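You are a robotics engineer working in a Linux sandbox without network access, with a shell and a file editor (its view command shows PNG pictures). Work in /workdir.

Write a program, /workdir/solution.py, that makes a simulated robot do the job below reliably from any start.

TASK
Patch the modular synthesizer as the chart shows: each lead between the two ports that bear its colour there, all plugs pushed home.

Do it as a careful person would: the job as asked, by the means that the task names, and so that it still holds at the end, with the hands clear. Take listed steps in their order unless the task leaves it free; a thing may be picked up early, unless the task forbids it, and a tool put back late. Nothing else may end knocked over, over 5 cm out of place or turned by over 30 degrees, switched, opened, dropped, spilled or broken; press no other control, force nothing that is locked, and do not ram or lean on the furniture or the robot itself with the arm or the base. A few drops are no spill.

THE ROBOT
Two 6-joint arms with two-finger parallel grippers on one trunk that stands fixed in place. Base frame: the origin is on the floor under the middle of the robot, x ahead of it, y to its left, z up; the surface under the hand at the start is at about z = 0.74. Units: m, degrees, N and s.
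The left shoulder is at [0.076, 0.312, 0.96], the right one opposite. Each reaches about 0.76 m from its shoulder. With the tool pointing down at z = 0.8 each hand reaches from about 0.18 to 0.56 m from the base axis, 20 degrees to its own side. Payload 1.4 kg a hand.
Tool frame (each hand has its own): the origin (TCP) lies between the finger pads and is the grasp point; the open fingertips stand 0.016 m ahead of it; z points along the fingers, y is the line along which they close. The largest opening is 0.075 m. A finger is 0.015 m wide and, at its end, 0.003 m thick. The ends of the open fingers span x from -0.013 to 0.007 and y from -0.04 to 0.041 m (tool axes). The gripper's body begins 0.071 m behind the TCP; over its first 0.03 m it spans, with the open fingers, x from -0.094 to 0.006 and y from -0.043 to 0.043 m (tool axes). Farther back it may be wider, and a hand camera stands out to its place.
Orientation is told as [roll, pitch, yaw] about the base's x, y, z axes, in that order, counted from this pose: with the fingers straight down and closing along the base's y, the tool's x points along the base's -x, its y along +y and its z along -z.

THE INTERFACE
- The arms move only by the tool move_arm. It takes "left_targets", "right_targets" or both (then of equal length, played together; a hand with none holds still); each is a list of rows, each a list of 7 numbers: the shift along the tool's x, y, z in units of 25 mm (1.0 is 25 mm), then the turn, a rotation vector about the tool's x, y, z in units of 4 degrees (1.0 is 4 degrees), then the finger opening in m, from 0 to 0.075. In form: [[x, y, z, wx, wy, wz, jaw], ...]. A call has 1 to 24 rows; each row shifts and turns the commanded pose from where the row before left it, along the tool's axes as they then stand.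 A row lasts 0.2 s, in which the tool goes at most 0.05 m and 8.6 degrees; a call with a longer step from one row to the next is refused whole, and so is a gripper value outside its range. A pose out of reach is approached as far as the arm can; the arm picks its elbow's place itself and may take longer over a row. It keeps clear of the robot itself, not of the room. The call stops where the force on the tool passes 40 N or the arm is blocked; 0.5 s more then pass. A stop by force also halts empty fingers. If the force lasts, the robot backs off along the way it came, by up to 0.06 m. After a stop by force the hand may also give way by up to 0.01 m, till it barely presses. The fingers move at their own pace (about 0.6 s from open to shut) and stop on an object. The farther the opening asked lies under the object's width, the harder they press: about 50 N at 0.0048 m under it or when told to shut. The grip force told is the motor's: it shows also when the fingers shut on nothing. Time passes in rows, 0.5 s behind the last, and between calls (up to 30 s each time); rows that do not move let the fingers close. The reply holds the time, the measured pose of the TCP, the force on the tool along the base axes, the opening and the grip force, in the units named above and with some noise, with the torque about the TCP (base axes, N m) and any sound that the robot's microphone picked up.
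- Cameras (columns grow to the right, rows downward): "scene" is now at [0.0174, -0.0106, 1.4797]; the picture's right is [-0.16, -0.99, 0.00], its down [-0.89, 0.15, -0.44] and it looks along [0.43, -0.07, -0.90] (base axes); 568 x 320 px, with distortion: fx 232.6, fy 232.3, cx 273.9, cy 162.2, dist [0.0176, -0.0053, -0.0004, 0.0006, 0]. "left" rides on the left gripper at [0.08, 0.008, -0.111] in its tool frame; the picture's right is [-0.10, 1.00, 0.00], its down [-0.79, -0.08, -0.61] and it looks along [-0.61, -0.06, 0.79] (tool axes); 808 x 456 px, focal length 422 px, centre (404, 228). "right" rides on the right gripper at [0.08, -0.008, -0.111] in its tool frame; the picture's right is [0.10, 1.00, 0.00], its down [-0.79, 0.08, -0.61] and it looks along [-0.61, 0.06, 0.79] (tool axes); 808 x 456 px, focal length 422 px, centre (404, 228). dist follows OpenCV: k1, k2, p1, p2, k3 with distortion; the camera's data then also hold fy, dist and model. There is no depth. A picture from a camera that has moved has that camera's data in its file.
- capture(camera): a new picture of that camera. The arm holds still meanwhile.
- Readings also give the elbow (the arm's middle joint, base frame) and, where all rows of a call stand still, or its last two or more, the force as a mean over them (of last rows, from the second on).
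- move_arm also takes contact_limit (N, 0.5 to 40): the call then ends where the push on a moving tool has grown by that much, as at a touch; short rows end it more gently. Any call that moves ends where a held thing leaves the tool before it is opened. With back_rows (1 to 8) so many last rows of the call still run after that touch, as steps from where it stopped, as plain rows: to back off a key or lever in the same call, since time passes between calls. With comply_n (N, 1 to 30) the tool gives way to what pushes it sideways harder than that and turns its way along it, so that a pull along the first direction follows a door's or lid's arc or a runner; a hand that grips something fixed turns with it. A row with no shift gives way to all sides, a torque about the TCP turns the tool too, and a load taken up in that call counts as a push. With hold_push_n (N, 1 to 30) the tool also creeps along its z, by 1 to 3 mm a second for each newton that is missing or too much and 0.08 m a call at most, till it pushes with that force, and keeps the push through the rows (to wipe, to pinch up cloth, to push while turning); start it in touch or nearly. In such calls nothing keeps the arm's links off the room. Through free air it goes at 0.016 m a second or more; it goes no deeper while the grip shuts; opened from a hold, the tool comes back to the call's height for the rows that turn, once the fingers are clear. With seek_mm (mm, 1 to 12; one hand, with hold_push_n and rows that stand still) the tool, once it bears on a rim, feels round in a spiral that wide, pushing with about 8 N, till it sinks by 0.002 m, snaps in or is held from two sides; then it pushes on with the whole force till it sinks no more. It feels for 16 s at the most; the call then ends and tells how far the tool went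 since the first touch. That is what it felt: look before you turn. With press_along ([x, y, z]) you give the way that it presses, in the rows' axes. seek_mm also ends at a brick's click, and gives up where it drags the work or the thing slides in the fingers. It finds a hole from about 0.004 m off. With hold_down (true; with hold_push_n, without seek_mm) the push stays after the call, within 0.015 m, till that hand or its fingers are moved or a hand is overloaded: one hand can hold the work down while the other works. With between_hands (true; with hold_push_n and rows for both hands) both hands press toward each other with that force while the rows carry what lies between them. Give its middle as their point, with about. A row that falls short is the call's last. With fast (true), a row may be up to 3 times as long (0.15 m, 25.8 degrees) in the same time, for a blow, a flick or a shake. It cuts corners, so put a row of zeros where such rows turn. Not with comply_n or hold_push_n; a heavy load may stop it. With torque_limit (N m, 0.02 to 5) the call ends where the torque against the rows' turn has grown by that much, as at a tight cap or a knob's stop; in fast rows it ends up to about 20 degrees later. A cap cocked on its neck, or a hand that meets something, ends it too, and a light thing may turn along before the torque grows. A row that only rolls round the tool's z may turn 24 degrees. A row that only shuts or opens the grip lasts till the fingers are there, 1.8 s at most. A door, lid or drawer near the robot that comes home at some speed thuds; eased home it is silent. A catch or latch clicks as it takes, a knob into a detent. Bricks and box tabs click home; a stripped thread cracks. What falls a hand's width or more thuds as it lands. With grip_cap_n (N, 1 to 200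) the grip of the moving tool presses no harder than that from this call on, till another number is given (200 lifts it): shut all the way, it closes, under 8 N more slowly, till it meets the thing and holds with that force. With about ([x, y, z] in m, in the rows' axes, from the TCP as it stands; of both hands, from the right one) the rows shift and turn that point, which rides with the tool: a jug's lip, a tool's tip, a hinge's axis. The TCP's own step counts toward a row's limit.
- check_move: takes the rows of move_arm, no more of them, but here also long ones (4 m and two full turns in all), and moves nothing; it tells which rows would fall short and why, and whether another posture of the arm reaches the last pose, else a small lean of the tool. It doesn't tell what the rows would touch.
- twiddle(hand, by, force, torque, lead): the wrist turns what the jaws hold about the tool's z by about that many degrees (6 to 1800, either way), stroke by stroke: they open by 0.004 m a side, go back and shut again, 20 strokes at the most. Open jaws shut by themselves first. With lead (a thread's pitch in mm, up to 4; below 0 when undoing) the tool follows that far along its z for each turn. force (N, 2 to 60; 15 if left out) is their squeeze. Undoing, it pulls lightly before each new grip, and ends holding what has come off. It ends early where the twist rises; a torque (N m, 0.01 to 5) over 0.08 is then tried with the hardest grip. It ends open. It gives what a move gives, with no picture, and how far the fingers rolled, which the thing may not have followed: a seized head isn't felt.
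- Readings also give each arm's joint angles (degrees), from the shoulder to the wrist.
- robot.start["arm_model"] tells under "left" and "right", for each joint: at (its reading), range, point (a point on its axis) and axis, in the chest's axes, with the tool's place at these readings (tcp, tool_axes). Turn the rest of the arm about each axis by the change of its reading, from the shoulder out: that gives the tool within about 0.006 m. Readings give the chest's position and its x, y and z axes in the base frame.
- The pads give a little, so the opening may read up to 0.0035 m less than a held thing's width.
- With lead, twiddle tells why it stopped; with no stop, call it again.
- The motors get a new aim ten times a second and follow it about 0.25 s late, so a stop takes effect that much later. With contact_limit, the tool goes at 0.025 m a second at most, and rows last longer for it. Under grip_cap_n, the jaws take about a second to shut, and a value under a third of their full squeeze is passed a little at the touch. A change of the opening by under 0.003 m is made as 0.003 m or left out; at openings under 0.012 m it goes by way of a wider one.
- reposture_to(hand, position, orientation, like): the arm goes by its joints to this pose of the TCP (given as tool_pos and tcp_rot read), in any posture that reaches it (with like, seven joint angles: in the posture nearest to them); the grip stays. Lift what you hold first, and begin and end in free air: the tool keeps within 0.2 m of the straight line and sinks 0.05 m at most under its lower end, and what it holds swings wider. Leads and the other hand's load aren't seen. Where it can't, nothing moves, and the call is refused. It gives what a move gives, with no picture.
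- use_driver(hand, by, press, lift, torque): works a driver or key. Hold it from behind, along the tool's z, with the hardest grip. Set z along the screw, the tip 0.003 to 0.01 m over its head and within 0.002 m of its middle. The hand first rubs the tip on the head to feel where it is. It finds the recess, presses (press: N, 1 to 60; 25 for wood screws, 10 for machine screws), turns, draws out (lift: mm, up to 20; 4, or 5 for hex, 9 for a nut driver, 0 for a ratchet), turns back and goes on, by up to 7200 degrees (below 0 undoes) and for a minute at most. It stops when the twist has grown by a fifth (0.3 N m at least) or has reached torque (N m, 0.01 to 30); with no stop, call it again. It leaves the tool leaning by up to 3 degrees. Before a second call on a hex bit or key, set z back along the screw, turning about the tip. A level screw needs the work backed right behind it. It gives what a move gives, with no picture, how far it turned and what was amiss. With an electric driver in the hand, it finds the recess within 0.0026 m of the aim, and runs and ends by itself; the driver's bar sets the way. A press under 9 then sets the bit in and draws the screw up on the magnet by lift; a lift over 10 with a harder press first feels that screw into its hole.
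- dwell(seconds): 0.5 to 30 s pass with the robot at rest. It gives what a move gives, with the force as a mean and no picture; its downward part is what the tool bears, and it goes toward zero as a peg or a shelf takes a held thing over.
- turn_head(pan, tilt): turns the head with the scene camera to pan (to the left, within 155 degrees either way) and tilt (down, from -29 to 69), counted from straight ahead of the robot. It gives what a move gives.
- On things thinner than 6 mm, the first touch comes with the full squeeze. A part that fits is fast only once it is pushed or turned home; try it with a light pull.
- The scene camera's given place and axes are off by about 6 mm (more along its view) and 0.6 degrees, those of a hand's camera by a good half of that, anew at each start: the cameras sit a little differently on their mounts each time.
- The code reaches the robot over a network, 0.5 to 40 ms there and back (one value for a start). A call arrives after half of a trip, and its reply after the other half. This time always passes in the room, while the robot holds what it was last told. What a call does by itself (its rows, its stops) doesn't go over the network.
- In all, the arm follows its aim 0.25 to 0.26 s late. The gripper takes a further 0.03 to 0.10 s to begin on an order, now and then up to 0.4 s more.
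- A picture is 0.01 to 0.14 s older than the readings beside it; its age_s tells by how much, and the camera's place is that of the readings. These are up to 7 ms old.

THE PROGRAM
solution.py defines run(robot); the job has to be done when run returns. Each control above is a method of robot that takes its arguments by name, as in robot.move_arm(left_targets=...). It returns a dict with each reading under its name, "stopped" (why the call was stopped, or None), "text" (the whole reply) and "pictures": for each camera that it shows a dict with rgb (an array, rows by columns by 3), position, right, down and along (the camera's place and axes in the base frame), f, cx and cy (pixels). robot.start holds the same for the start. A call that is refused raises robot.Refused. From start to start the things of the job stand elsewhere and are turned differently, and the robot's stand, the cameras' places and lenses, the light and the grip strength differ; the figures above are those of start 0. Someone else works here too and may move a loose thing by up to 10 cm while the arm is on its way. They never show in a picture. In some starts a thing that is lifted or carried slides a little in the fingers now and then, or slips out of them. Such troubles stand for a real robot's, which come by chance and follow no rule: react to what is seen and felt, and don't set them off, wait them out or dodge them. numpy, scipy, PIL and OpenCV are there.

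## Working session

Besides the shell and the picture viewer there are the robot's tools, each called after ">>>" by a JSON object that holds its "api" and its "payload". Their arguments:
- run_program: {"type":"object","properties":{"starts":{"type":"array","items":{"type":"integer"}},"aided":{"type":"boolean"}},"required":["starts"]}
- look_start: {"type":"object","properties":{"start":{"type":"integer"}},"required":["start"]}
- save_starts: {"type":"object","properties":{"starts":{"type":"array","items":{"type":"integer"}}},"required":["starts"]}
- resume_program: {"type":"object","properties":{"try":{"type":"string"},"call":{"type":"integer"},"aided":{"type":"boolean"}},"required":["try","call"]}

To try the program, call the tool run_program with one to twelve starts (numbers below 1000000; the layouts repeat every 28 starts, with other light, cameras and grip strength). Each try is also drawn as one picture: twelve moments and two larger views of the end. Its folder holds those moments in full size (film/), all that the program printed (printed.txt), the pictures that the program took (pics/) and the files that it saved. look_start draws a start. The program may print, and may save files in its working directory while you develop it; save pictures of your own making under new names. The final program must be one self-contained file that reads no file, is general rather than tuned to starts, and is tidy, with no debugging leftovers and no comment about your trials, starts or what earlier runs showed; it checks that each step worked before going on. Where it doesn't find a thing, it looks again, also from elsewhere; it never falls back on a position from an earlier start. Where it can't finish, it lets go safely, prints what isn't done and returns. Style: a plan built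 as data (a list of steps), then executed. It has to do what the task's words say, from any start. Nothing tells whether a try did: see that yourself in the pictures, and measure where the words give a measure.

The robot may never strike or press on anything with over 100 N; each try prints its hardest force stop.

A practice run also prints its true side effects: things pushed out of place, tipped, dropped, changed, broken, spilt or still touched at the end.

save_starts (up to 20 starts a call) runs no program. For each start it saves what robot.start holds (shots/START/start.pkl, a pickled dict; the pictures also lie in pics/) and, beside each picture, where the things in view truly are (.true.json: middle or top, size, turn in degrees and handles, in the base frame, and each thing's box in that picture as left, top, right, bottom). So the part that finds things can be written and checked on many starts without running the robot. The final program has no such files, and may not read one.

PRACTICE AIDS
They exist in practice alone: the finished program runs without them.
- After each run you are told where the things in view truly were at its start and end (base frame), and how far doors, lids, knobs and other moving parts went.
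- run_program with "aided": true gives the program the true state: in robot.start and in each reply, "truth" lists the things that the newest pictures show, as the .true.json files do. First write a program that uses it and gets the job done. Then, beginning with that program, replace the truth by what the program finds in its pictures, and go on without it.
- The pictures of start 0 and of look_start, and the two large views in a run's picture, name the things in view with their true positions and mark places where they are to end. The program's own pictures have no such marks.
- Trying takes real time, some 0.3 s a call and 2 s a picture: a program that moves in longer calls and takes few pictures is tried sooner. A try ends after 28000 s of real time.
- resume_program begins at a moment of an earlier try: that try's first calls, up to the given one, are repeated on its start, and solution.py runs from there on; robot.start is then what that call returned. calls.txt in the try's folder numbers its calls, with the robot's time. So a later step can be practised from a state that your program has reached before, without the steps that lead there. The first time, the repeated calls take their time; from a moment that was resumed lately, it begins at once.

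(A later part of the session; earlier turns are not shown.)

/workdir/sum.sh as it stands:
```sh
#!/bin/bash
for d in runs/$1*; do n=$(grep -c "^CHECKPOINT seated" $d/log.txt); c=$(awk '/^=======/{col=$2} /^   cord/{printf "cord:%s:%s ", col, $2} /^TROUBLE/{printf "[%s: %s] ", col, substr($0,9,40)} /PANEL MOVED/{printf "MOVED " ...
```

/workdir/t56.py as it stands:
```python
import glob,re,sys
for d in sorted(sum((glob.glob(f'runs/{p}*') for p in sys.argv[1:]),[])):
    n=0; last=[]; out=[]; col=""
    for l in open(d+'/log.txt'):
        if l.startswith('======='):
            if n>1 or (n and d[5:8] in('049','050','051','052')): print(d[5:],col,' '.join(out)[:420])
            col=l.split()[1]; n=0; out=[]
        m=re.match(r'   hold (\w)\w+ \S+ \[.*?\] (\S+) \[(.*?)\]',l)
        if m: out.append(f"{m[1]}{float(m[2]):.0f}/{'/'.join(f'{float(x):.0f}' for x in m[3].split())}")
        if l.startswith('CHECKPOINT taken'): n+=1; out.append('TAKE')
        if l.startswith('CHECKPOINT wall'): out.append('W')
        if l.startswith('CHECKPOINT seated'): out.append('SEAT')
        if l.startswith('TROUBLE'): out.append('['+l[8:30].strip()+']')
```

```bash
cd /workdir; ./sum.sh 071; python3 t56.py 071; python3 t42.py 071 | tail -20; ls runs | grep ^071
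```

```text
071_start711001 seats=12 taken=8 wall=8 nose=133 reach reach reach reach reach reach reach reach reach reach reach reach reach reach reach reach reach reach reach reach [white: the plug does not go home Trouble] reach reach reach reach reach reach reach reach reach reach reach reach reach reach reach reach reach reach reach reach [white: the plug does not go home Trouble] reach reach reach reach reach reach reach reach reach reach reach reach reach [white: the plug does not go home Trouble] reach reach reach reach reach reach reach reach reach reach reach reach reach reach reach reach reach reach reach reach [white: the plug does not go home Trouble] reach reach reach reach reach reach reach reach reach reach reach reach reach reach reach reach reach reach reach reach [white: the plug does not go home Trouble] reach reach reach reach reach reach reach reach reach reach reach reach reach reach reach reach reach reach reach reach [white: the plug does not go home Trouble] reach reach reach reach reach reach reach reach reach reach reach reach reach reach reach reach reach reach reach reach [white: the plug does not go home Trouble] [white: the fingers did not close on the plug Tr] [white: a plug has slipped out Trouble] [white: the hanging plug is not to be seen Troub] [white: the hanging plug is not to be seen Troub] [white: the hanging plug is not to be seen Troub]  faults {} 0  Could not patch the white lead: the plug does not go home.
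071_start722004 seats=14 taken=7 wall=7 nose=0  faults {} 0  
071_start733003 seats=14 taken=7 wall=7 nose=0  faults {} 0  
071_start744006 seats=14 taken=7 wall=7 nose=9 cord:orange:188 cord:orange:180 cord:orange:261 reach reach reach reach reach reach  faults {} 0  
071_start755009 seats=14 taken=7 wall=7 nose=0  faults {} 0  
071_start766016 seats=14 taken=7 wall=7 nose=0  faults {} 0  
071_start777015 seats=14 taken=7 wall=7 nose=0 cord:blue:147  faults {} 0  
071_start788012 seats=14 taken=7 wall=7 nose=0  faults {} 0  
071_start799024 seats=6 taken=4 wall=4 nose=53 cord:orange:241 cord:orange:245 cord:orange:293 reach reach reach reach reach reach reach reach reach reach [green: the plug does not go home Trouble] reach reach reach reach reach reach reach reach reach [green: the plug does not go home Trouble] reach reach reach reach reach reach reach reach reach reach [green: the plug does not go home Trouble] reach reach reach reach reach reach reach reach reach reach reach reach reach reach reach reach reach [green: the plug does not go home Trouble] reach reach reach reach reach [green: the plug does not go home Trouble] reach reach reach reach reach [green: the plug has slid in the fingers Trouble] [green: the plug has slid in the fingers Trouble] [put: there is no clear way Trouble] [put: there is no clear way Trouble] [put: there is no clear way Trouble]   Could not patch the green lead: the plug has slid in the fingers.
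Could not put the lead down: there is no clear way.
Not patched: green, blue, purple, white
071_start810027 seats=14 taken=9 wall=9 nose=0 [orange: a plug has slipped out Trouble] [yellow: a plug has slipped out Trouble] cord:yellow:185 cord:yellow:267 cord:yellow:257  faults {} 0  
071_start810027 orange TAKE l56/14/1 r61/16/-2 W [a plug has slipped out] TAKE l19/14/3 r37/19/-5 W l19/14/3 r9/16/-4 l19/15/3 SEAT r9/16/-5 SEAT
071_start810027 yellow TAKE l61/17/-5 r56/15/0 W [a plug has slipped out] TAKE l50/18/-5 r21/15/3 W l11/14/-2 r21/15/3 l11/14/-2 SEAT r21/15/3 r21/15/3 r21/15/3 SEAT
071_start744006 orange left 18.3 2.8 cord 0 seek 0 stops 0 False [0.5, -4.3, -5.4, -6.7] [-3.4, 2.5, 23.8]
071_start744006 white left 7.7 -0.6 cord 0 seek 1 stops 0 False [4.7, 4.7, 4.7, 4.7, 4.7] [-3.5, 2.6, 4.1]
071_start799024 orange left 20.5 1.7 cord 0 seek 0 stops 0 False [0.4, -3.7, -4.8, -5.8] [-3.5, 2.8, 24.8]
071_start799024 green left 6.6 4.0 cord 0 seek 1 stops 0 False [11.2] None
071_start799024 green left 6.8 4.1 cord 0 seek 1 stops 0 False [13.7] None
071_start799024 green left 6.4 4.2 cord 0 seek 0 stops 0 False [8.7, 8.7, 8.7, 8.7, 8.6, 8.6, 8.6, 8.6] [-0.6, -0.1, 5.4]
071_start799024 green left 8.2 3.2 cord 0 seek 0 stops 0 False [7.1, 7.1, 7.1, 7.1] [-0.2, 1.0, 4.6]
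071_start799024 green left 6.3 3.0 cord 0 seek 1 stops 0 False [20.9] None
071_start799024 green left 6.4 3.3 cord 0 seek 1 stops 0 False [11.5] None
071_start799024 green left 6.4 3.1 cord 0 seek 1 stops 0 False [13.1] None
071_start799024 green left 6.3 3.1 cord 0 seek 1 stops 0 False [17.8] None
071_start799024 green left 6.0 3.2 cord 0 seek 0 stops 0 False [10.4, 10.3, 10.3, 10.3, 10.3, 10.3, 10.3, 10.3] [-2.1, 2.1, 3.4]
071_start799024 green left 6.9 3.9 cord 0 seek 1 stops 0 False [13.7] None
071_start799024 green left 8.9 3.3 cord 0 seek 0 stops 0 False [11.0, 11.0, 10.9, 10.9, 10.9, 10.8, 10.8, 10.8] [-0.6, 0.6, 3.7]
071_start799024 green left 6.8 3.3 cord 0 seek 0 stops 0 False [6.1, 5.6, 5.2, 4.6, 4.3, 4.3, 4.3, 4.3] [-0.8, 1.5, 9.0]
071_start799024 green left 6.8 2.0 cord 0 seek 1 stops 0 False [18.0] None
071_start799024 green left 7.2 1.2 cord 0 seek 1 stops 0 False [19.1] None
071_start799024 green left 5.4 1.1 cord 0 seek 1 stops 0 False [17.4] None
071_start799024 green left 8.1 2.3 cord 0 seek 1 stops 0 False [15.1] None
071_start799024 green left 7.7 0.8 cord 0 seek 1 stops 0 False [19.8] None
071_start711001
071_start722004
071_start733003
071_start744006
071_start755009
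071_start766016
071_start777015
071_start788012
071_start799024
071_start810027
```

```bash
cd /workdir; cat src/g_job.py
```

```text
# ---------------------------------------------------------------- the job

HEADINGS = (35, 50, 65, 80, 20)     # of a hand over a port, turned inward from straight ahead; the handiest first
# Places of the hand that watches a plug go in: how far behind the port and beside it (m), and its bearing.
WATCHING = ((0.04, 0.17, 55), (0.04, 0.19, 55), (0.02, 0.17, 60), (0.0, 0.17, 45), (0.0, 0.19, 45), (-0.03, 0.18, 40))
ROCKED = frame(turn(np.radians([0, -8, 0])), (0, 0, 0.018))     # as far as a hand moves from over a port to rock a plug
# Pushes on a plug till it snaps in: the force (N), and the tilts (degrees) toward the camera and sideways.
PUSHES = ((24, 0, 0), (30, 0, 0), (30, -4, 0), (30, 4, 0), (30, 0, 3), (30, 0, -3), (30, -7, 0), (24, 0, 0))


class Job:
    def __init__(self, robot):
        self.rig = Rig(robot)
        self.hands = self.rig.hands
        self.leads = {}         # colour: its two ports, from the chart
        self.seated = {}        # port: colour
        self.inspected = {}     # the same, at the last check
        self.nearest = {}       # colour: the hand that last saw that lead lying loose
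        self.vacant = {}        # hand: how far ahead the lead lay that it last picked up
        self.setbacks = 0       # in the step in work; each one changes the way in which it is tried again

    @property
    def panel(self):
        return self.rig.calibration.panel()

    @property
    def holders(self):
        return [hand for hand in self.hands if hand.held is not None]

    def rest_pose(self, hand):
        return frame(tool_axes(0, -10, 0), (0.27, 0.40 * hand.side, 1.0))

    def rest(self, *hands):
        self.rig.travel({hand: self.rest_pose(hand) for hand in hands or self.hands})

    # ------------------------------------------------------------ getting to know the scene

    def survey(self):
        """Finds the panel and the chart roughly, with the head's camera."""
        rig = self.rig
        for hand in self.hands:
            hand.jaw = OPEN
        rig.move({hand: [frame(tool_axes(0, 0, 0), (0.25, 0.45 * hand.side, 1.02))] for hand in self.hands})
        if self.setbacks:
            rig.call('turn_head', pan=(0, 20, -20)[self.setbacks % 3], tilt=60)
        scene = rig.picture('scene')
        (panel_score, panel), (chart_score, chart) = find_panel_roughly(scene), find_chart(scene)
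        LOG('survey', round(panel_score, 2), round(chart_score, 2))
        if panel_score < 0.4 or chart_score < 0.3:
            raise Trouble('the synthesizer or its chart is not to be seen')
        rig.calibration.place_panel(panel)
        rig.chart = stood_on_table(chart, scene.pose[:3, 3])

    def calibrate(self, hand):
        """Learns from the panel how a hand and its camera truly stand."""
        rig, views, sightings = self.rig, [], 0
        if self.setbacks:
            self.survey()
        for y, distance, bearing, dip in ((0, .28, 0, 56), (-.05, .22, -35, 55), (.06, .2, -80, 62),
                                          (0, .24, -10, 42), (.05, .22, 20, 60)):
            hand.go(hand.aimed_at(apply(self.panel, (0.03, y * hand.side, 0)), distance, bearing * hand.side, dip))
            views.append(hand.look())
            seen = rig.sight_panel(hand, views[-1], None if sightings else find_panel_roughly(views[-1])[1]) is not None
            if seen and not sightings:
                hand.cast = colour_cast(views[-1], self.panel)
            sightings += seen
        LOG('cast', hand.cast, sightings)
        if sightings < 4:
            raise Trouble('the panel is not seen clearly enough')
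        tips = find_finger_tips(views, hand.link.camera, hand.width) or []
        rig.calibration.tips[hand.name] = [(corner, (uv - views[0].c) / views[0].f) for corner, uv in tips]
        rig.calibration.fit()
        hand.calibrated = True
        self.rest(hand)

    def read_chart(self):
        rig, hand = self.rig, self.hands[1 - self.setbacks % 2]
        if self.setbacks > 1:
            scene = rig.picture('scene')
            rig.chart = stood_on_table(find_chart(scene)[1], scene.pose[:3, 3])
        aim, distance = apply(rig.chart, (0.045, 0, 0)), (0.40, 0.44, 0.46, 0.38)[self.setbacks % 4]
        hand.jaw = 0.0
        rig.travel(rig.choose({hand: hand.aimed_at(aim, distance, -12 * hand.side, dip)} for dip in (24, 18, 12)))
        view = hand.look()
        self.rest(hand)
        score, chart = find_chart(view)
        KEEP(rig, view, 'chart')
        leads = read_dots(view, chart) if score > 0.5 else None
        LOG('chart', round(score, 2), leads)
        if not leads:
            raise Trouble('the chart cannot be read')
        self.leads, rig.chart = leads, stood_on_table(chart, view.pose[:3, 3])

    # ------------------------------------------------------------ fetching a lead

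    def level(self, point):
        """The height of a plug's axis if it lies at this place."""
        over_case = box_distance(CASE[:, :2], apply(inverse(self.panel), point)[:2]) < 0
        return PANEL_Z + RADIUS if over_case else TABLE_Z + 0.012

    def loose_plugs(self, view, colour, least=0.5):
        """The plugs of a colour that a picture shows lying about."""
        found = [(score, plug) for score, plug in spot_plugs(view, colour, self.level)
                 if score > 0.4 and not behind_chart(self.rig.chart, view.pose[:3, 3], middle(plug))]
        for score, plug in found: LOG('   plug', colour, round(score, 2), np.round(middle(plug), 4), np.round(plug[1], 2), TRUE(self.rig, colour, plug))
        return [plug for score, plug in found if score > max(least, 0.85 * found[0][0])]

    def vantages(self, colour):
        """Where to look for a lead: at the trays first, then over the whole table."""
        hands = sorted(self.hands, key=lambda hand: hand is not self.nearest.get(colour))
        spots = [(hand, 0.34, 0.315, 90, 88) for hand in hands]
        spots += [(hand, x, y, 0, 78) for y in (0.12, 0.36) for hand in hands for x in (0.40, 0.31, 0.49, 0.23)]
        for hand, x, y, bearing, dip in spots:
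            aim = np.array([x, self.panel[1, 3] + y * hand.side, TABLE_Z + 0.02])
            yield hand, [hand.aimed_at(aim, 0.33, bearing * hand.side, dip - less) for less in (0, 12, 24)]

    def grasps(self, plugs):
        """Ways {hand: pose} to pick up one of these plugs, the handiest first, each with its plug and hold."""
        for slant in (PICK_SLANT, 72, -PICK_SLANT, 90, -90):
            for plug in sorted(plugs, key=lambda p: abs(p[0][0] - 0.35)):
                for hand in sorted(self.hands, key=lambda h: -h.side * plug[0][1]):
                    yield {hand: picking(plug, hold_at(slant))}, plug, hold_at(slant)

    def search(self, colour):
        """Looks for a loose plug that a hand can pick up: (hand, plug, hold)."""
        for hand, poses in self.vantages(colour):
            try:
                hand.jaw = 0.0
                self.rig.travel(self.rig.choose({hand: pose, hand.other: self.rest_pose(hand.other)} for pose in poses))
                view = hand.look()
                for other in set(self.leads) - set(self.seated.values()) - set(self.nearest) - {colour}:
                    if len(self.loose_plugs(view, other)) == 2:
                        self.nearest[other] = hand
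                plugs = self.loose_plugs(view, colour)
                KEEP(self.rig, view, 'loose_' + colour, *plugs)
                ways = list(self.grasps(plugs))
                best = self.rig.choose(({h: lifted(pose, 0.012) for h, pose in way[0].items()} for way in ways),
                                       room=0.001, alone=True, index=True)
            except Trouble as trouble:
                LOG('   search:', trouble)
                continue
            return (*ways[best][0], *ways[best][1:])
        raise Trouble(f'the {colour} lead is not to be found')

    def pick_up(self, colour):
        rig = self.rig
        hand, plug, hold = self.search(colour)
        self.nearest[colour], hand.jaw = hand, (0.028, 0.019)[self.setbacks % 2]
        for height in (0.07, 0.018, 0.018):
            rig.travel({hand: lifted(picking(plug, hold), height), hand.other: self.rest_pose(hand.other)})
            view = hand.look()
            mask_fingers(view, [(hand.pose, hand.width)], middle(plug))
            plugs = self.loose_plugs(view, colour, 0.45)
            KEEP(rig, view, 'loose_' + colour, *plugs)
            if not plugs:
                raise Trouble(f'the {colour} plug is no longer there')
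            before, plug = plug, min(plugs, key=lambda p: np.linalg.norm(middle(p) - middle(plug)))
            if height < 0.05 and np.linalg.norm((middle(plug) - middle(before))[:2]) < 0.008:
                break
        self.vacant[hand] = np.mean([middle(p)[0] for p in plugs])
        grasp = picking(plug, hold)
        hand.go(lifted(grasp, 0.010))
        hand.settle(lifted(grasp, 0.010), 2)
        hand.shift(-UP * 0.024, 0.002, contact_limit=6)
        self.close_on(hand, hold)
        rising = [lifted(grasp, height) for height in (0.03, 0.10, 0.18)]
        hand.go(*(pose for pose in rising if hand.angles(pose) is not None))

    def close_on(self, hand, hold):
        hand.grip(0.0, grip_cap_n=200)
        if not 0.0075 < hand.width < 0.0125:
            hand.grip(0.028)
            raise Trouble('the fingers did not close on the plug')
        hand.held = hold

    # ------------------------------------------------------------ getting a plug into each hand

    def hang_pose(self, holder):
        roll = np.radians(-90 if slant_of(holder.held) > -20 else 90) * holder.side
        return frame(tool_axes(0, -60, -30 * holder.side) @ turn(UP * roll), (0.35, 0.15 * holder.side, 1.22))

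    def free_end(self, holder, pose):
        """About where the nose of a lead's free plug hangs."""
        return pose[:3, 3] - pose[:3, :3] @ holder.held[1] * 0.055 + (0.018, 0.012 * holder.side, -0.315)

    def passing(self, holder):
        """Poses in which the hands pass each other between hanging a lead and holding it side by side."""
        side = holder.side
        return {holder: frame(tool_axes(-45 * side, -15, 30 * side), (0.39, 0.30 * side, 1.11)),
                holder.other: frame(tool_axes(0, -50, 50 * side), (0.34, 0.14 * side, 0.95))}

    def take_free_end(self, colour, holder):
        """Lets the lead hang from one hand and takes its other plug with the other."""
        taker, side = holder.other, holder.side
        high = self.hang_pose(holder)
        if gap(holder.pose, high)[0] > 0.02:
            self.rest(taker)
            here = holder.pose[:3, 3]
            raised = [frame(high[:3, :3], (*(here + (high[:3, 3] - here) * share)[:2], max(here[2], 1.13)))
                      for share in (0.2, 0.5, 0.8)]
            by_way_of = [pose for pose in raised if holder.angles(pose, 6.0) is not None][:1]
            holder.go(*by_way_of, high, step=0.025, ease=True)
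        around = self.free_end(holder, holder.pose)
        heading = compass((60, 45, 75)[self.setbacks % 3] * side)
        try:
            self.catch(colour, taker, self.seek_hanging(colour, taker, around, heading), heading)
        except Trouble:
            taker.resync()
            taker.shift(-heading * np.clip((taker.pose[:3, 3] - around) @ heading + 0.1, 0, 0.1), 0.02)
            raise
        CHECKPOINT(self, 'taken')

    def sight_hanging(self, colour, hand, plug, searches, sides=(0.0,)):
        """A hanging plug as a new picture shows it. It is sought so far to the sides (m) of the expected one, within
        each (spread, lean) of the searches in turn."""
        view, score, found = hand.look(), 0.0, plug
        for aside, (spread, lean) in product(sides, searches):
            if score < 0.52:
                expected = plug[0] + aside * view.pose[:3, 0], plug[1]
                mask_fingers(view, [(hand.pose, hand.width)], middle(expected))
                score, found = best_of([(score, found), find_hanging(view, colour, expected, spread, lean)])
                LOG('   hanging', round(score, 2), np.round((found[0] - plug[0]) * 1000, 1), np.round(found[1], 2), np.round((middle(carried(inverse(hand.pose), found)) - middle(caught_at(TAKE_SLANT))) * 1000, 1), TRUE(self.rig, colour, found))
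        KEEP(self.rig, view, 'hang_' + colour, found)
        if score < 0.47:
            raise Trouble('the hanging plug is not to be seen')
        return found

    def seek_hanging(self, colour, hand, around, heading):
        """Comes up to a plug that hangs about a place, and gives it. Failing that, it looks from farther back."""
        def look_from(plug, short, height, *search):
            self.rig.travel({hand: lifted(catching(plug, heading, short), height)})
            return self.sight_hanging(colour, hand, plug, *search)

        hand.jaw = OPEN
        with suppress(Trouble):
            plug = look_from((around, -UP), 0.09, 0.02, [(0.025, 0.15), (0.04, 0.4)])
            if np.linalg.norm(plug[0] - around) < 0.05:
                return plug
        plug = look_from((around + 0.03 * UP, -UP), 0.13, 0.05, [(0.03, 0.8)], (0.0, 0.05, -0.05, 0.1, -0.1))
        return look_from(plug, 0.09, 0.02, [(0.025, 0.3), (0.04, 0.6)])

    def catch(self, colour, hand, plug, heading):
        """Closes in on a hanging plug along a heading, and grips it."""
        hand.jaw = jaw = min(0.04 + 0.05 * np.linalg.norm(plug[1][:2]), OPEN)
        hand.go(catching(plug, heading, 0.045), step=0.015)
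        first = plug = self.sight_hanging(colour, hand, plug, [(0.01, 0.15), (0.02, 0.3)])
        hand.go(catching(plug, heading, 0.003), step=0.015)
        for _ in range(8):
            before, plug = plug, self.sight_hanging(colour, hand, plug, [(0.008, 0.15)])
            grasp = catching(plug, heading)
            if np.linalg.norm(middle(plug) - middle(first)) > 0.035:
                break
            if gap(grasp, hand.pose)[0] > 0.007:
                hand.go(grasp, step=0.015)
            elif np.linalg.norm(middle(plug) - middle(before)) < 0.007:
                hand.settle(grasp)
                self.close_on(hand, caught_at(slant_of(carried(inverse(hand.pose), plug))))
                view = hand.look()
                mask_fingers(view, [(hand.pose, hand.width)], middle(plug))
                hand.held = fit_hold([view], colour, hand.pose, hand.held, (0.005, 0.005, 8))[1]
                LOG('   caught', 0, round(slant_of(hand.held), 1), np.round(np.array(grip_of(hand.held)) * 1000, 1))
                KEEP(self.rig, view, 'caught_' + colour, carried(hand.pose, hand.held))
                turned = swivelled(hand.held, SEAT_SLANT)
                if firmly_held(hand.held, TURNABLE, -0.002) and firmly_held(turned, TURNABLE, -0.0005):
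                    return
                hand.held = None
                hand.grip(jaw)
        raise Trouble('the hanging plug does not keep still')

    def hand_back(self, hand):
        """Lets go of a badly held plug so that it hangs from the other hand. The cord stays slack, lest it kink."""
< truncated lines 274-387 >
    def has_room(self, hand, over, room=0.006, spare=4.0):
        """Whether a hand can push a plug home from this pose, and rock it."""
        angles = [hand.angles(pose, spare) for pose in (over, lifted(over, -0.03), over @ ROCKED)]
        return all(q is not None and self.rig.clearance({hand: q}, alone=True) >= room for q in angles)

    def station(self, hand, hold, port, headings=HEADINGS):
        """Poses for a hand over a port and for the other hand to watch from the side. With a plug of its own, that one
        stands farther back if it can, so that the slack cord comes down behind the ports."""
        side, spot = hand.side, apply(self.panel, PORTS[port])
        overs = [(heading, self.over(hand, hold, port, heading)) for heading in headings]
        watches = [(behind, frame(tool_axes(0, -18, bearing * side), spot + (behind, -beside * side, 0.09)))
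                   for behind, beside, bearing in WATCHING]
        options = [{hand: over, hand.other: watch}
                   for heading, over in overs if self.has_room(hand, over, 0.002, 2.0)
                   for behind, watch in watches if behind <= 0.02 or (heading < 60 and hand.other.held is not None)]
        rocked = ({**option, hand: option[hand] @ ROCKED} for option in options)
        return options[self.rig.choose(rocked, room=0.002, spare=2.0, index=True)]

    def hover(self, colour, hand, port, headings):
        """Brings a held plug over its port. Gives the hand's view there, the port's place and the hand's heading."""
        for _ in range(3):
            station = self.station(hand, hand.held, port, headings)
            rise = np.clip(2 * np.linalg.norm((station[hand] - hand.pose)[:2, 3]), 0.02, 0.08)
            self.rig.move({h: [lifted(pose, rise if h is hand else 0.03), pose] for h, pose in station.items()})
            CHECKPOINT(self, 'over')
            views, panels, unseen = self.measure(colour, [hand], (0.002, 0.0012, 4))
            if unseen or not firmly_held(hand.held, (-10, 41), 0.002):
                raise Trouble('the plug has slid in the fingers')
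            spot = apply(panels[hand], PORTS[port])
            error = tip_of(carried(hand.pose, hand.held)) - spot
            LOG('   tip - port', np.round(error * 1000, 1), np.round(carried(hand.pose, hand.held)[1], 2), 'heading', round(np.degrees(np.arctan2(-station[hand][1, 0], -station[hand][0, 0]))), 'ahead', round(station[hand.other][0, 3] - spot[0], 2))
            if np.linalg.norm(error[:2]) < 0.012:
                return views[hand], spot, -station[hand][:3, 0]
        raise Trouble('the plug does not come over its port')

    def seat(self, colour, hand, port):
        for attempt in range(3):
            for sense in (1, -1, 1):
                view, spot, heading = self.hover(colour, hand, port, np.roll(HEADINGS, -attempt))
                aside = cord_across(view, set(self.seated.values()) - {'white'}, apply(self.panel, PORTS[port]))
                if aside is None:
                    break
                self.brush(hand, spot, sense * aside)
            self.lower_pin(hand, spot, heading)
            if self.push_home(hand, spot, PUSHES if attempt else PUSHES[:4]):
                self.seated[port] = colour
                return self.let_go(hand)
            hand.shift(UP * 0.035, 0.005)
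            hand.resync()
        raise Trouble('the plug does not go home')

    def brush(self, hand, spot, way):
        """Brushes a cord off a port with the held plug's pin."""
        for along, height in ((-0.007, 0.008), (-0.007, 0.0015), (0.003, 0.0015), (0.013, 0.0012), (0.009, 0.008)):
            miss = spot + along * way + height * UP - tip_of(carried(hand.pose, hand.held))
            hand.settle(frame(p=miss) @ hand.pose, 2)

    def lower_pin(self, hand, spot, heading):
        """Lowers the pin till it touches; where that is beside the port's mouth, it aims anew."""
        aim = spot - 0.0005 * heading * (1, 1, 0)
        for retry in range(3):
            if retry:
                hand.shift(UP * 0.008)
            for height in (0.007, 0.0025):
                hand.settle(gripping((aim + UP * (PIN + height), -UP), hand.held, heading))
            hand.shift(-UP * (PIN + 0.0045), 0.002, contact_limit=8)
            miss = tip_of(carried(hand.pose, hand.held)) - spot
            LOG('   nose', round((miss[2] + PIN) * 1000, 1), np.round(miss * 1000, 1))
            if miss[2] < -0.002 or np.linalg.norm(miss[:2]) < 0.0012:
                return
            aim = aim - 0.6 * np.clip(miss, -0.003, 0.003) * (1, 1, 0)

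    def push_home(self, hand, spot, pushes=PUSHES):
        """Feels the pin into the port and pushes, rocking the plug if it binds. Tells whether it snapped in."""
        def depth():
            return spot[2] - tip_of(carried(hand.pose, hand.held))[2]

        def push(rows, force, **options):
            down = [float(v) for v in -UP @ hand.pose[:3, :3]]
            hand.send(rows, hold_push_n=force, press_along=down, **options)
            hand.resync()
            self.rig.check_holds()
            LOG('   nose', round((PIN - depth()) * 1000, 1), heard(self.rig.reply, 'snap'))
            return heard(self.rig.reply, 'snap')

        if depth() < 0.0025:
            if push([[0.0] * 7] * 4, PUSHES[0][0], seek_mm=6):
                return True
            if depth() < 0.006:
                return False
        for before, now in zip(pushes[:1] + pushes, pushes):
            _, pitch, lean = np.subtract(now, before) / 4 / 6
            rows = [[0.0] * 7] * 2 + [[0, 0, 0, float(lean), float(pitch), 0, 0]] * 6
            if push(rows, now[0], about=[float(v) for v in hand.held[0]]):
                return True
            if self.rig.reply['stopped'] or depth() > PIN + 0.009:
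                break
        return False

    def let_go(self, hand):
        """Takes the push off a seated plug, opens and draws back."""
        for _ in range(3):
            push = self.rig.reply[hand.name + '_ft_force'][2]
            if push > 10:
                hand.shift(UP * min((push - 3) / 3500, 0.006))
        hand.held = None
        hand.grip(0.02)
        hand.go(hand.pose @ frame(p=(0.004, 0, -0.03)), lifted(hand.pose @ frame(p=(0.03, 0, -0.06)), 0.02))

    def regrip(self, hand, port, height=0.0):
        """Grips the plug that stands in a port, so far from home. Gives the port's place."""
        rig, hold = self.rig, hold_at(self.slants(hand, port)[1], 0.016)
        station = self.station(hand, hold, port)
        heading, hand.jaw = -station[hand][:3, 0], 0.022
        station[hand] = lifted(station[hand] @ frame(p=(0.03, 0, -0.03)), 0.01)
        rig.move({h: [lifted(pose, 0.04), pose] for h, pose in station.items()})
        spot = apply(rig.sight_with_both({h: h.look() for h in self.hands})[hand], PORTS[port])
        grasp = gripping((spot + UP * height, -UP), hold, heading)
        hand.go(grasp @ frame(p=(0.015, 0, -0.015)), grasp, step=0.01)
        hand.settle(grasp, 2)
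        self.close_on(hand, hold)
        return spot

    def unplug(self, hand, port):
        """Draws a lead's one seated plug out again."""
        self.regrip(hand, port)
        del self.seated[port]
        pops = self.rig.pops
        hand.shift(UP * 0.03, 0.003)
        self.rig.pops = pops
        hand.resync()
        hand.go(lifted(hand.pose, 0.06))

    # ------------------------------------------------------------ one lead, whatever has happened to it

    def patch(self, colour):
        ports = self.leads.get(colour, ())
        if self.setbacks == 4 and len(self.holders) == 1 and not set(ports) & set(self.seated):
            self.put_down()
        for _ in range(12):
            done = [port for port in ports if port in self.seated]
            if len(done) == len(ports):
                return
            if done and list(self.seated)[-1] != done[0]:
                raise Trouble('one plug is out, and the cord lies under others')
            if done:
                self.unplug(self.holders[0].other if self.holders else self.hands[ports.index(done[0])], done[0])
            elif not self.holders:
                self.pick_up(colour)
                CHECKPOINT(self, 'picked')
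            elif len(self.holders) == 1:
                self.take_free_end(colour, self.holders[0])
            elif self.ready_both(colour):
                CHECKPOINT(self, 'turned')
                for hand, port in zip(self.hands, ports):
                    self.seat(colour, hand, port)
                    CHECKPOINT(self, 'seated')
        raise Trouble('the plugs cannot be got into a good hold')

    # ------------------------------------------------------------ checking the work

    def doubtful_plugs(self):
        """Looks at the plugs that went in. Gives {port: (score, height)} of those that are not seen to be home."""
        rig, doubtful = self.rig, dict.fromkeys(self.seated, (0.0, 0.0))
        for y, bearing, dip in ((0.06, -10, 50), (0.06, -70, 58), (0.06, 25, 56)):
            for hand in self.hands:
                if not any(PORTS[port][1] * hand.side > 0 for port in doubtful):
                    continue
                aim, hand.jaw = apply(self.panel, (0.035, y * hand.side, 0.01)), 0.0
                rig.travel(rig.choose({hand: hand.aimed_at(aim, 0.25, bearing * hand.side, dip + more),
                                       hand.other: self.rest_pose(hand.other)} for more in (0, 6, -6, 12)))
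                view = hand.look()
                rig.sight_with_both({hand: view})
                KEEP(rig, view, 'end')
                for port in list(doubtful):
                    spot = apply(self.panel, PORTS[port])
                    mask_fingers(view, [(hand.pose, hand.width)], spot)
                    score, height = find_standing(view, self.seated[port], spot)
                    LOG('   standing', port, self.seated[port], round(score, 2), round(height * 1000, 1))
                    doubtful[port] = best_of([doubtful[port], (score, height)])
                    if score > 0.36 and height < 0.0035:
                        del doubtful[port]
        self.rest()
        return doubtful

    def inspect(self):
        """Strikes off a plug that is out and pushes on one that stands proud. One that is only hidden, behind
        others, counts as home by its snap."""
        if self.seated == self.inspected and not (self.rig.pops or self.setbacks):
            return
        doubtful = self.doubtful_plugs()
        LOG('faults', doubtful, self.rig.pops)
        proud = [port for port, (score, _) in doubtful.items() if score > 0.36]
        for rank, port in enumerate(sorted(set(doubtful) - set(proud), key=doubtful.get)):
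            if doubtful[port][0] < 0.15 or rank < self.rig.pops:
                del self.seated[port]
        self.inspected, self.rig.pops = dict(self.seated), 0
        for port in proud:
            hand = self.hands[self.leads[self.seated[port]].index(port)]
            self.push_home(hand, self.regrip(hand, port, doubtful[port][1]))
            self.let_go(hand)
        if proud:
            raise Trouble(f'a {self.seated[proud[0]]} plug stands proud')

    # ------------------------------------------------------------ after trouble

    def back_off(self):
        """Grips firmly what is held, frees the empty fingers and rises clear."""
        for hand in self.hands:
            hand.resync()
            hand.grip(0.0 if hand.held is not None else max(hand.jaw, 0.022), grip_cap_n=200)
        self.rig.move({hand: [hand.in_reach(lifted(hand.pose, np.clip(0.92 - hand.pose[2, 3], 0, 0.12)))]
                       for hand in self.hands}, step=0.02)

    def put_down(self):
        """Lays what is held on the table beside the case; on the panel if the lead's other end is in."""
        if len(self.holders) == 2:
            self.hand_back(self.hands[1 - self.setbacks % 2])
        for hand in self.holders:
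            self.rest(hand.other)
            if len(self.seated) % 2:
                low = self.facing(0.06)[hand]
            else:
                place = (self.vacant.get(hand, 0.36), self.panel[1, 3] + 0.26 * hand.side, 0.775)
                low = frame(tool_axes(0, -30, 70 * hand.side), place)
                self.rig.travel({hand: frame(p=(0, 0.12 * hand.side, 0.30)) @ low}, step=0.025, ease=True)
            hand.go(low, step=0.02, contact_limit=15)
            hand.held = None
            hand.grip(0.03)
            hand.go(lifted(hand.pose, 0.08))

    def finish(self):
        """Opens the hands and takes them clear of the work."""
        for hand in self.holders:
            hand.held = None
            hand.grip(0.03)
        for hands in ([self.hands], [self.hands[:1], self.hands[1:]], [self.hands[1:], self.hands[:1]])[self.setbacks]:
            self.rest(*hands)


# ---------------------------------------------------------------- the plan

Step = namedtuple('Step', 'name action arguments tries vital')


def make_plan(job):
    """The steps in their order. The second round of patching has work only where the first has left some."""
    preparation = [Step('find the synthesizer', job.survey, (), 4, True),
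                   *(Step(f'gauge the {hand.name} arm', job.calibrate, (hand,), 3, True) for hand in job.hands[::-1]),
                   Step('read the chart', job.read_chart, (), 6, True)]
    patching = [*(Step(f'patch the {colour} lead', job.patch, (colour,), 7, False) for colour in LEAD_HUES),
                Step('check that the plugs are home', job.inspect, (), 3, False)]
    return preparation + patching + patching


def attempt(action, *arguments):
    """Carries out an action. Gives the trouble that ended it, or None. A picture that defeats the maths is one."""
    try:
        action(*arguments)
    except (Trouble, ValueError, LookupError, cv2.error) as trouble:
        LOG('TROUBLE', trouble, type(trouble).__name__)
        return trouble
    return None


def execute(job, step):
    """Tries a step till it has worked. Tells whether it has."""
    LOG('=======', step.arguments[0] if step.action == job.patch else step.name)
    for job.setbacks in range(step.tries):
        trouble = attempt(step.action, *step.arguments)
        if trouble is None:
            CHECKPOINT(job, 'done')
            return True
        DEV_TROUBLE(job)
        attempt(job.back_off)
    print(f'Could not {step.name}: {trouble}.')
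    return False


def run(robot):
    job = Job(Counted(robot))
    give_up_lead = Step('put the lead down', job.put_down, (), 3, True)
    for step in make_plan(job):
        if not execute(job, step) and (step.vital or not execute(job, give_up_lead)):
            break
    execute(job, Step('take the hands clear', job.finish, (), 3, True))
    left = [colour for colour, ports in job.leads.items() if not set(ports) <= set(job.seated)]
    if left or not job.leads:
        print('Not patched:', ', '.join(left) or 'any lead')
```

```bash
cd /workdir; sed -n 270,392p src/g_job.py
```

```text
        raise Trouble('the hanging plug does not keep still')

    def hand_back(self, hand):
        """Lets go of a badly held plug so that it hangs from the other hand. The cord stays slack, lest it kink."""
        holder, side = hand.other, hand.other.side
        high, heading = self.hang_pose(holder), compass(60 * side)
        roll = np.radians(100 * side if slant_of(hand.held) < -20 else 0)
        axes = tool_axes(0, -TAKE_SLANT, 60 * side) @ turn(UP * roll)
        low = frame(axes, self.free_end(holder, high) + 0.06 * UP - 0.025 * heading - axes @ hand.held[0])
        passing, facing = self.passing(holder), self.facing(0.19)
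        self.rig.move({h: [facing[h], passing[h], last] for h, last in ((holder, high), (hand, low))})
        hand.held = None
        hand.grip(0.04)
        hand.go(frame(p=-0.08 * heading) @ low)
        self.rig.call('dwell', seconds=6)       # till the lead has stopped swinging

    # ------------------------------------------------------------ turning plugs in the fingers

    def facing(self, height=0.12):
        """Poses over the panel from which each hand sees the ports and the other's plug."""
        centre = apply(self.panel, (-0.005, 0, height)) * (1, 0.6, 1)
        return self.rig.choose(({hand: frame(tool_axes(0, -12, -28 * hand.side), centre + (0, y * hand.side, 0))
                                 for hand in self.hands} for y in (0.093, 0.097, 0.101, 0.106)), room=0.003, spare=1.0)

    def measure(self, colour, hands, spread):
        """Looks with both cameras and learns how these hands hold their plugs, which may have changed by spread
        (m, degrees). Gives the views, the panel as each hand has to take it, and the hands whose plugs are unseen."""
        views = {hand: hand.look() for hand in self.hands}
        panels = self.rig.sight_with_both(views)
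        tools = {hand: view.pose @ inverse(hand.link.camera_in_tool()) for hand, view in views.items()}
        unseen = []
        for hand in hands:
            for view in views.values():
                mask_fingers(view, [(tools[h], h.width) for h in self.hands], middle(carried(tools[hand], hand.held)))
            hold = track_hold(views[hand], views[hand.other], colour, tools[hand], hand.held, spread)
            if hold is None:
                unseen.append(hand)
            else:
                hand.held = hold
            LOG('   hold', hand.name, hold is not None, np.round(hand.held[0] * 1000, 1), round(slant_of(hand.held), 1), np.round(np.array(grip_of(hand.held)) * 1000, 1), TRUTH(self.rig, colour, hand))
            for view in views.values(): KEEP(self.rig, view, f'{"seat" if len(hands) == 1 else "after"}_{colour}_{hand.name}', carried(tools[hand], hand.held))
        return views, panels, unseen

    def slants(self, hand, port):
        """The least, the best and the greatest slant of a plug with which a hand comes handily at a port."""
        poses = {slant: self.over(hand, hold_at(slant), port, HEADINGS[0]) for slant in range(-4, 37, 2)}
        fit = [slant for slant, pose in poses.items() if self.has_room(hand, pose)] or [-4, 12]
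        return fit[0], min(max(SEAT_SLANT, fit[0] + 8), fit[-1] - 5), fit[-1] + 1

    def wall_pose(self, hand, aim, done, depth, panel):
        """The tool pose that has the pin's tip so deep in the case's back wall, with a share of its turn to the slant
        aim done. The tip rides up the wall as the plug comes upright, so that friction helps the turn."""
        pitch, slant = -17 * (1 - done) + (4 - aim) * done, slant_of(hand.held) * (1 - done) + aim * done
        axes = panel[:3, :3] @ tool_axes(0, pitch, -8 * hand.side)
        spot = (CASE[1, 0] + PIN_RADIUS - depth, 0.09 * hand.side - np.clip(self.panel[1, 3] / 2, -0.05, 0.05),
                -0.013 - 0.013 * np.sin(np.radians(slant + pitch)))
        tip = tip_of(swivelled(hand.held, slant))
        return hand.in_reach(frame(axes, apply(panel, spot) - axes @ tip), tip)

    def swivel(self, aims, panels, more):
        """Presses lightly held plugs' pins against the case's back wall till the plugs have the slants {hand: aim}.
        As the pads spring back, it turns them farther than that, and by more degrees on top. The soft arms are
        sent the deeper into the wall the more they lag."""
        rig, outward = self.rig, self.panel[:3, 0]

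        def pose(hand, done, depth, height=0.0):
            if hand not in aims:
                done, depth = 0, -0.012
            aim = 1.5 * aims.get(hand, SEAT_SLANT) - 20 - more
            return lifted(self.wall_pose(hand, aim, done, depth, panels[hand]), height)

        rig.move({h: [pose(h, 0, -0.012, 0.12), pose(h, 0, -0.008, 0.03), pose(h, 0, -0.008)] for h in self.hands})
        CHECKPOINT(self, 'wall')
        rig.squeeze(aims, 3)
        rig.move({hand: [pose(hand, 0, 0.004)] for hand in aims}, step=0.003, contact_limit=25)
        depths = dict.fromkeys(aims, 0.008)
        for done in (0.15, 0.35, 0.55, 0.7, 0.85, 1, 1, 1):
            rig.move({hand: [pose(hand, done, depth)] for hand, depth in depths.items()}, step=0.003, contact_limit=25)
            lags = {hand: (hand.pose - pose(hand, done, 0))[:3, 3] @ outward for hand in depths}
            LOG('   stage', done, np.round(np.array(list(lags.values())) * 1000, 1), np.round(np.array(list(depths.values())) * 1000, 1), np.round(list(aims.values())))
            depths = {hand: np.clip(depths[hand] + np.clip(lag - 0.001, -0.004, 0.004), 0.004, 0.026)
                      for hand, lag in lags.items() if done < 1 or lag > 0.002}
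            if not depths:
                break
        rig.squeeze(aims, 200)
        for hand, aim in aims.items():
            hand.held = swivelled(hand.held, aim)
        facing = self.facing()
        rig.move({h: [pose(h, 0, -0.015), pose(h, 0, -0.015, 0.13), facing[h]] for h in self.hands})

    def ready_both(self, colour):
        """Gets both held plugs fit for their ports. Tells whether they are; if not, a badly held one now hangs free."""
        upper = max(self.hands, key=lambda hand: hand.pose[2, 3])
        if upper.pose[2, 3] > 1.12:
            self.rig.move({hand: [self.passing(upper)[hand], self.facing(0.19)[hand]] for hand in self.hands})
        self.rig.move({hand: [lifted(hand.pose, max(0.0, pose[2, 3] - hand.pose[2, 3])), pose]
                       for hand, pose in self.facing().items()})
        for attempt in range(4):
            _, panels, unseen = self.measure(colour, self.hands, (0.003, 0.003, 9))
            aims = {}
            for hand, port in zip(self.hands, self.leads[colour]):
                least, best, greatest = self.slants(hand, port)
                if hand in unseen or not firmly_held(hand.held, (least, TURNABLE[1])):
                    self.hand_back(hand)
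                    return False
                at_edge = grip_of(hand.held)[1] > 0.004     # a further turn would push it off the pads
                if slant_of(hand.held) > (greatest if at_edge else min(greatest, 31)):
                    aims[hand] = best
            if not aims:
                return True
            self.swivel(aims, panels, 4 * attempt)
        raise Trouble('a plug does not turn in the fingers')

    # ------------------------------------------------------------ plugging in

    def over(self, hand, hold, port, heading):
        """The tool pose that has a held plug upright over a port."""
        return gripping((apply(self.panel, PORTS[port]) + UP * 0.024, -UP), hold, compass(-heading * hand.side))

    def has_room(self, hand, over, room=0.006, spare=4.0):
        """Whether a hand can push a plug home from this pose, and rock it."""
        angles = [hand.angles(pose, spare) for pose in (over, lifted(over, -0.03), over @ ROCKED)]
        return all(q is not None and self.rig.clearance({hand: q}, alone=True) >= room for q in angles)
```

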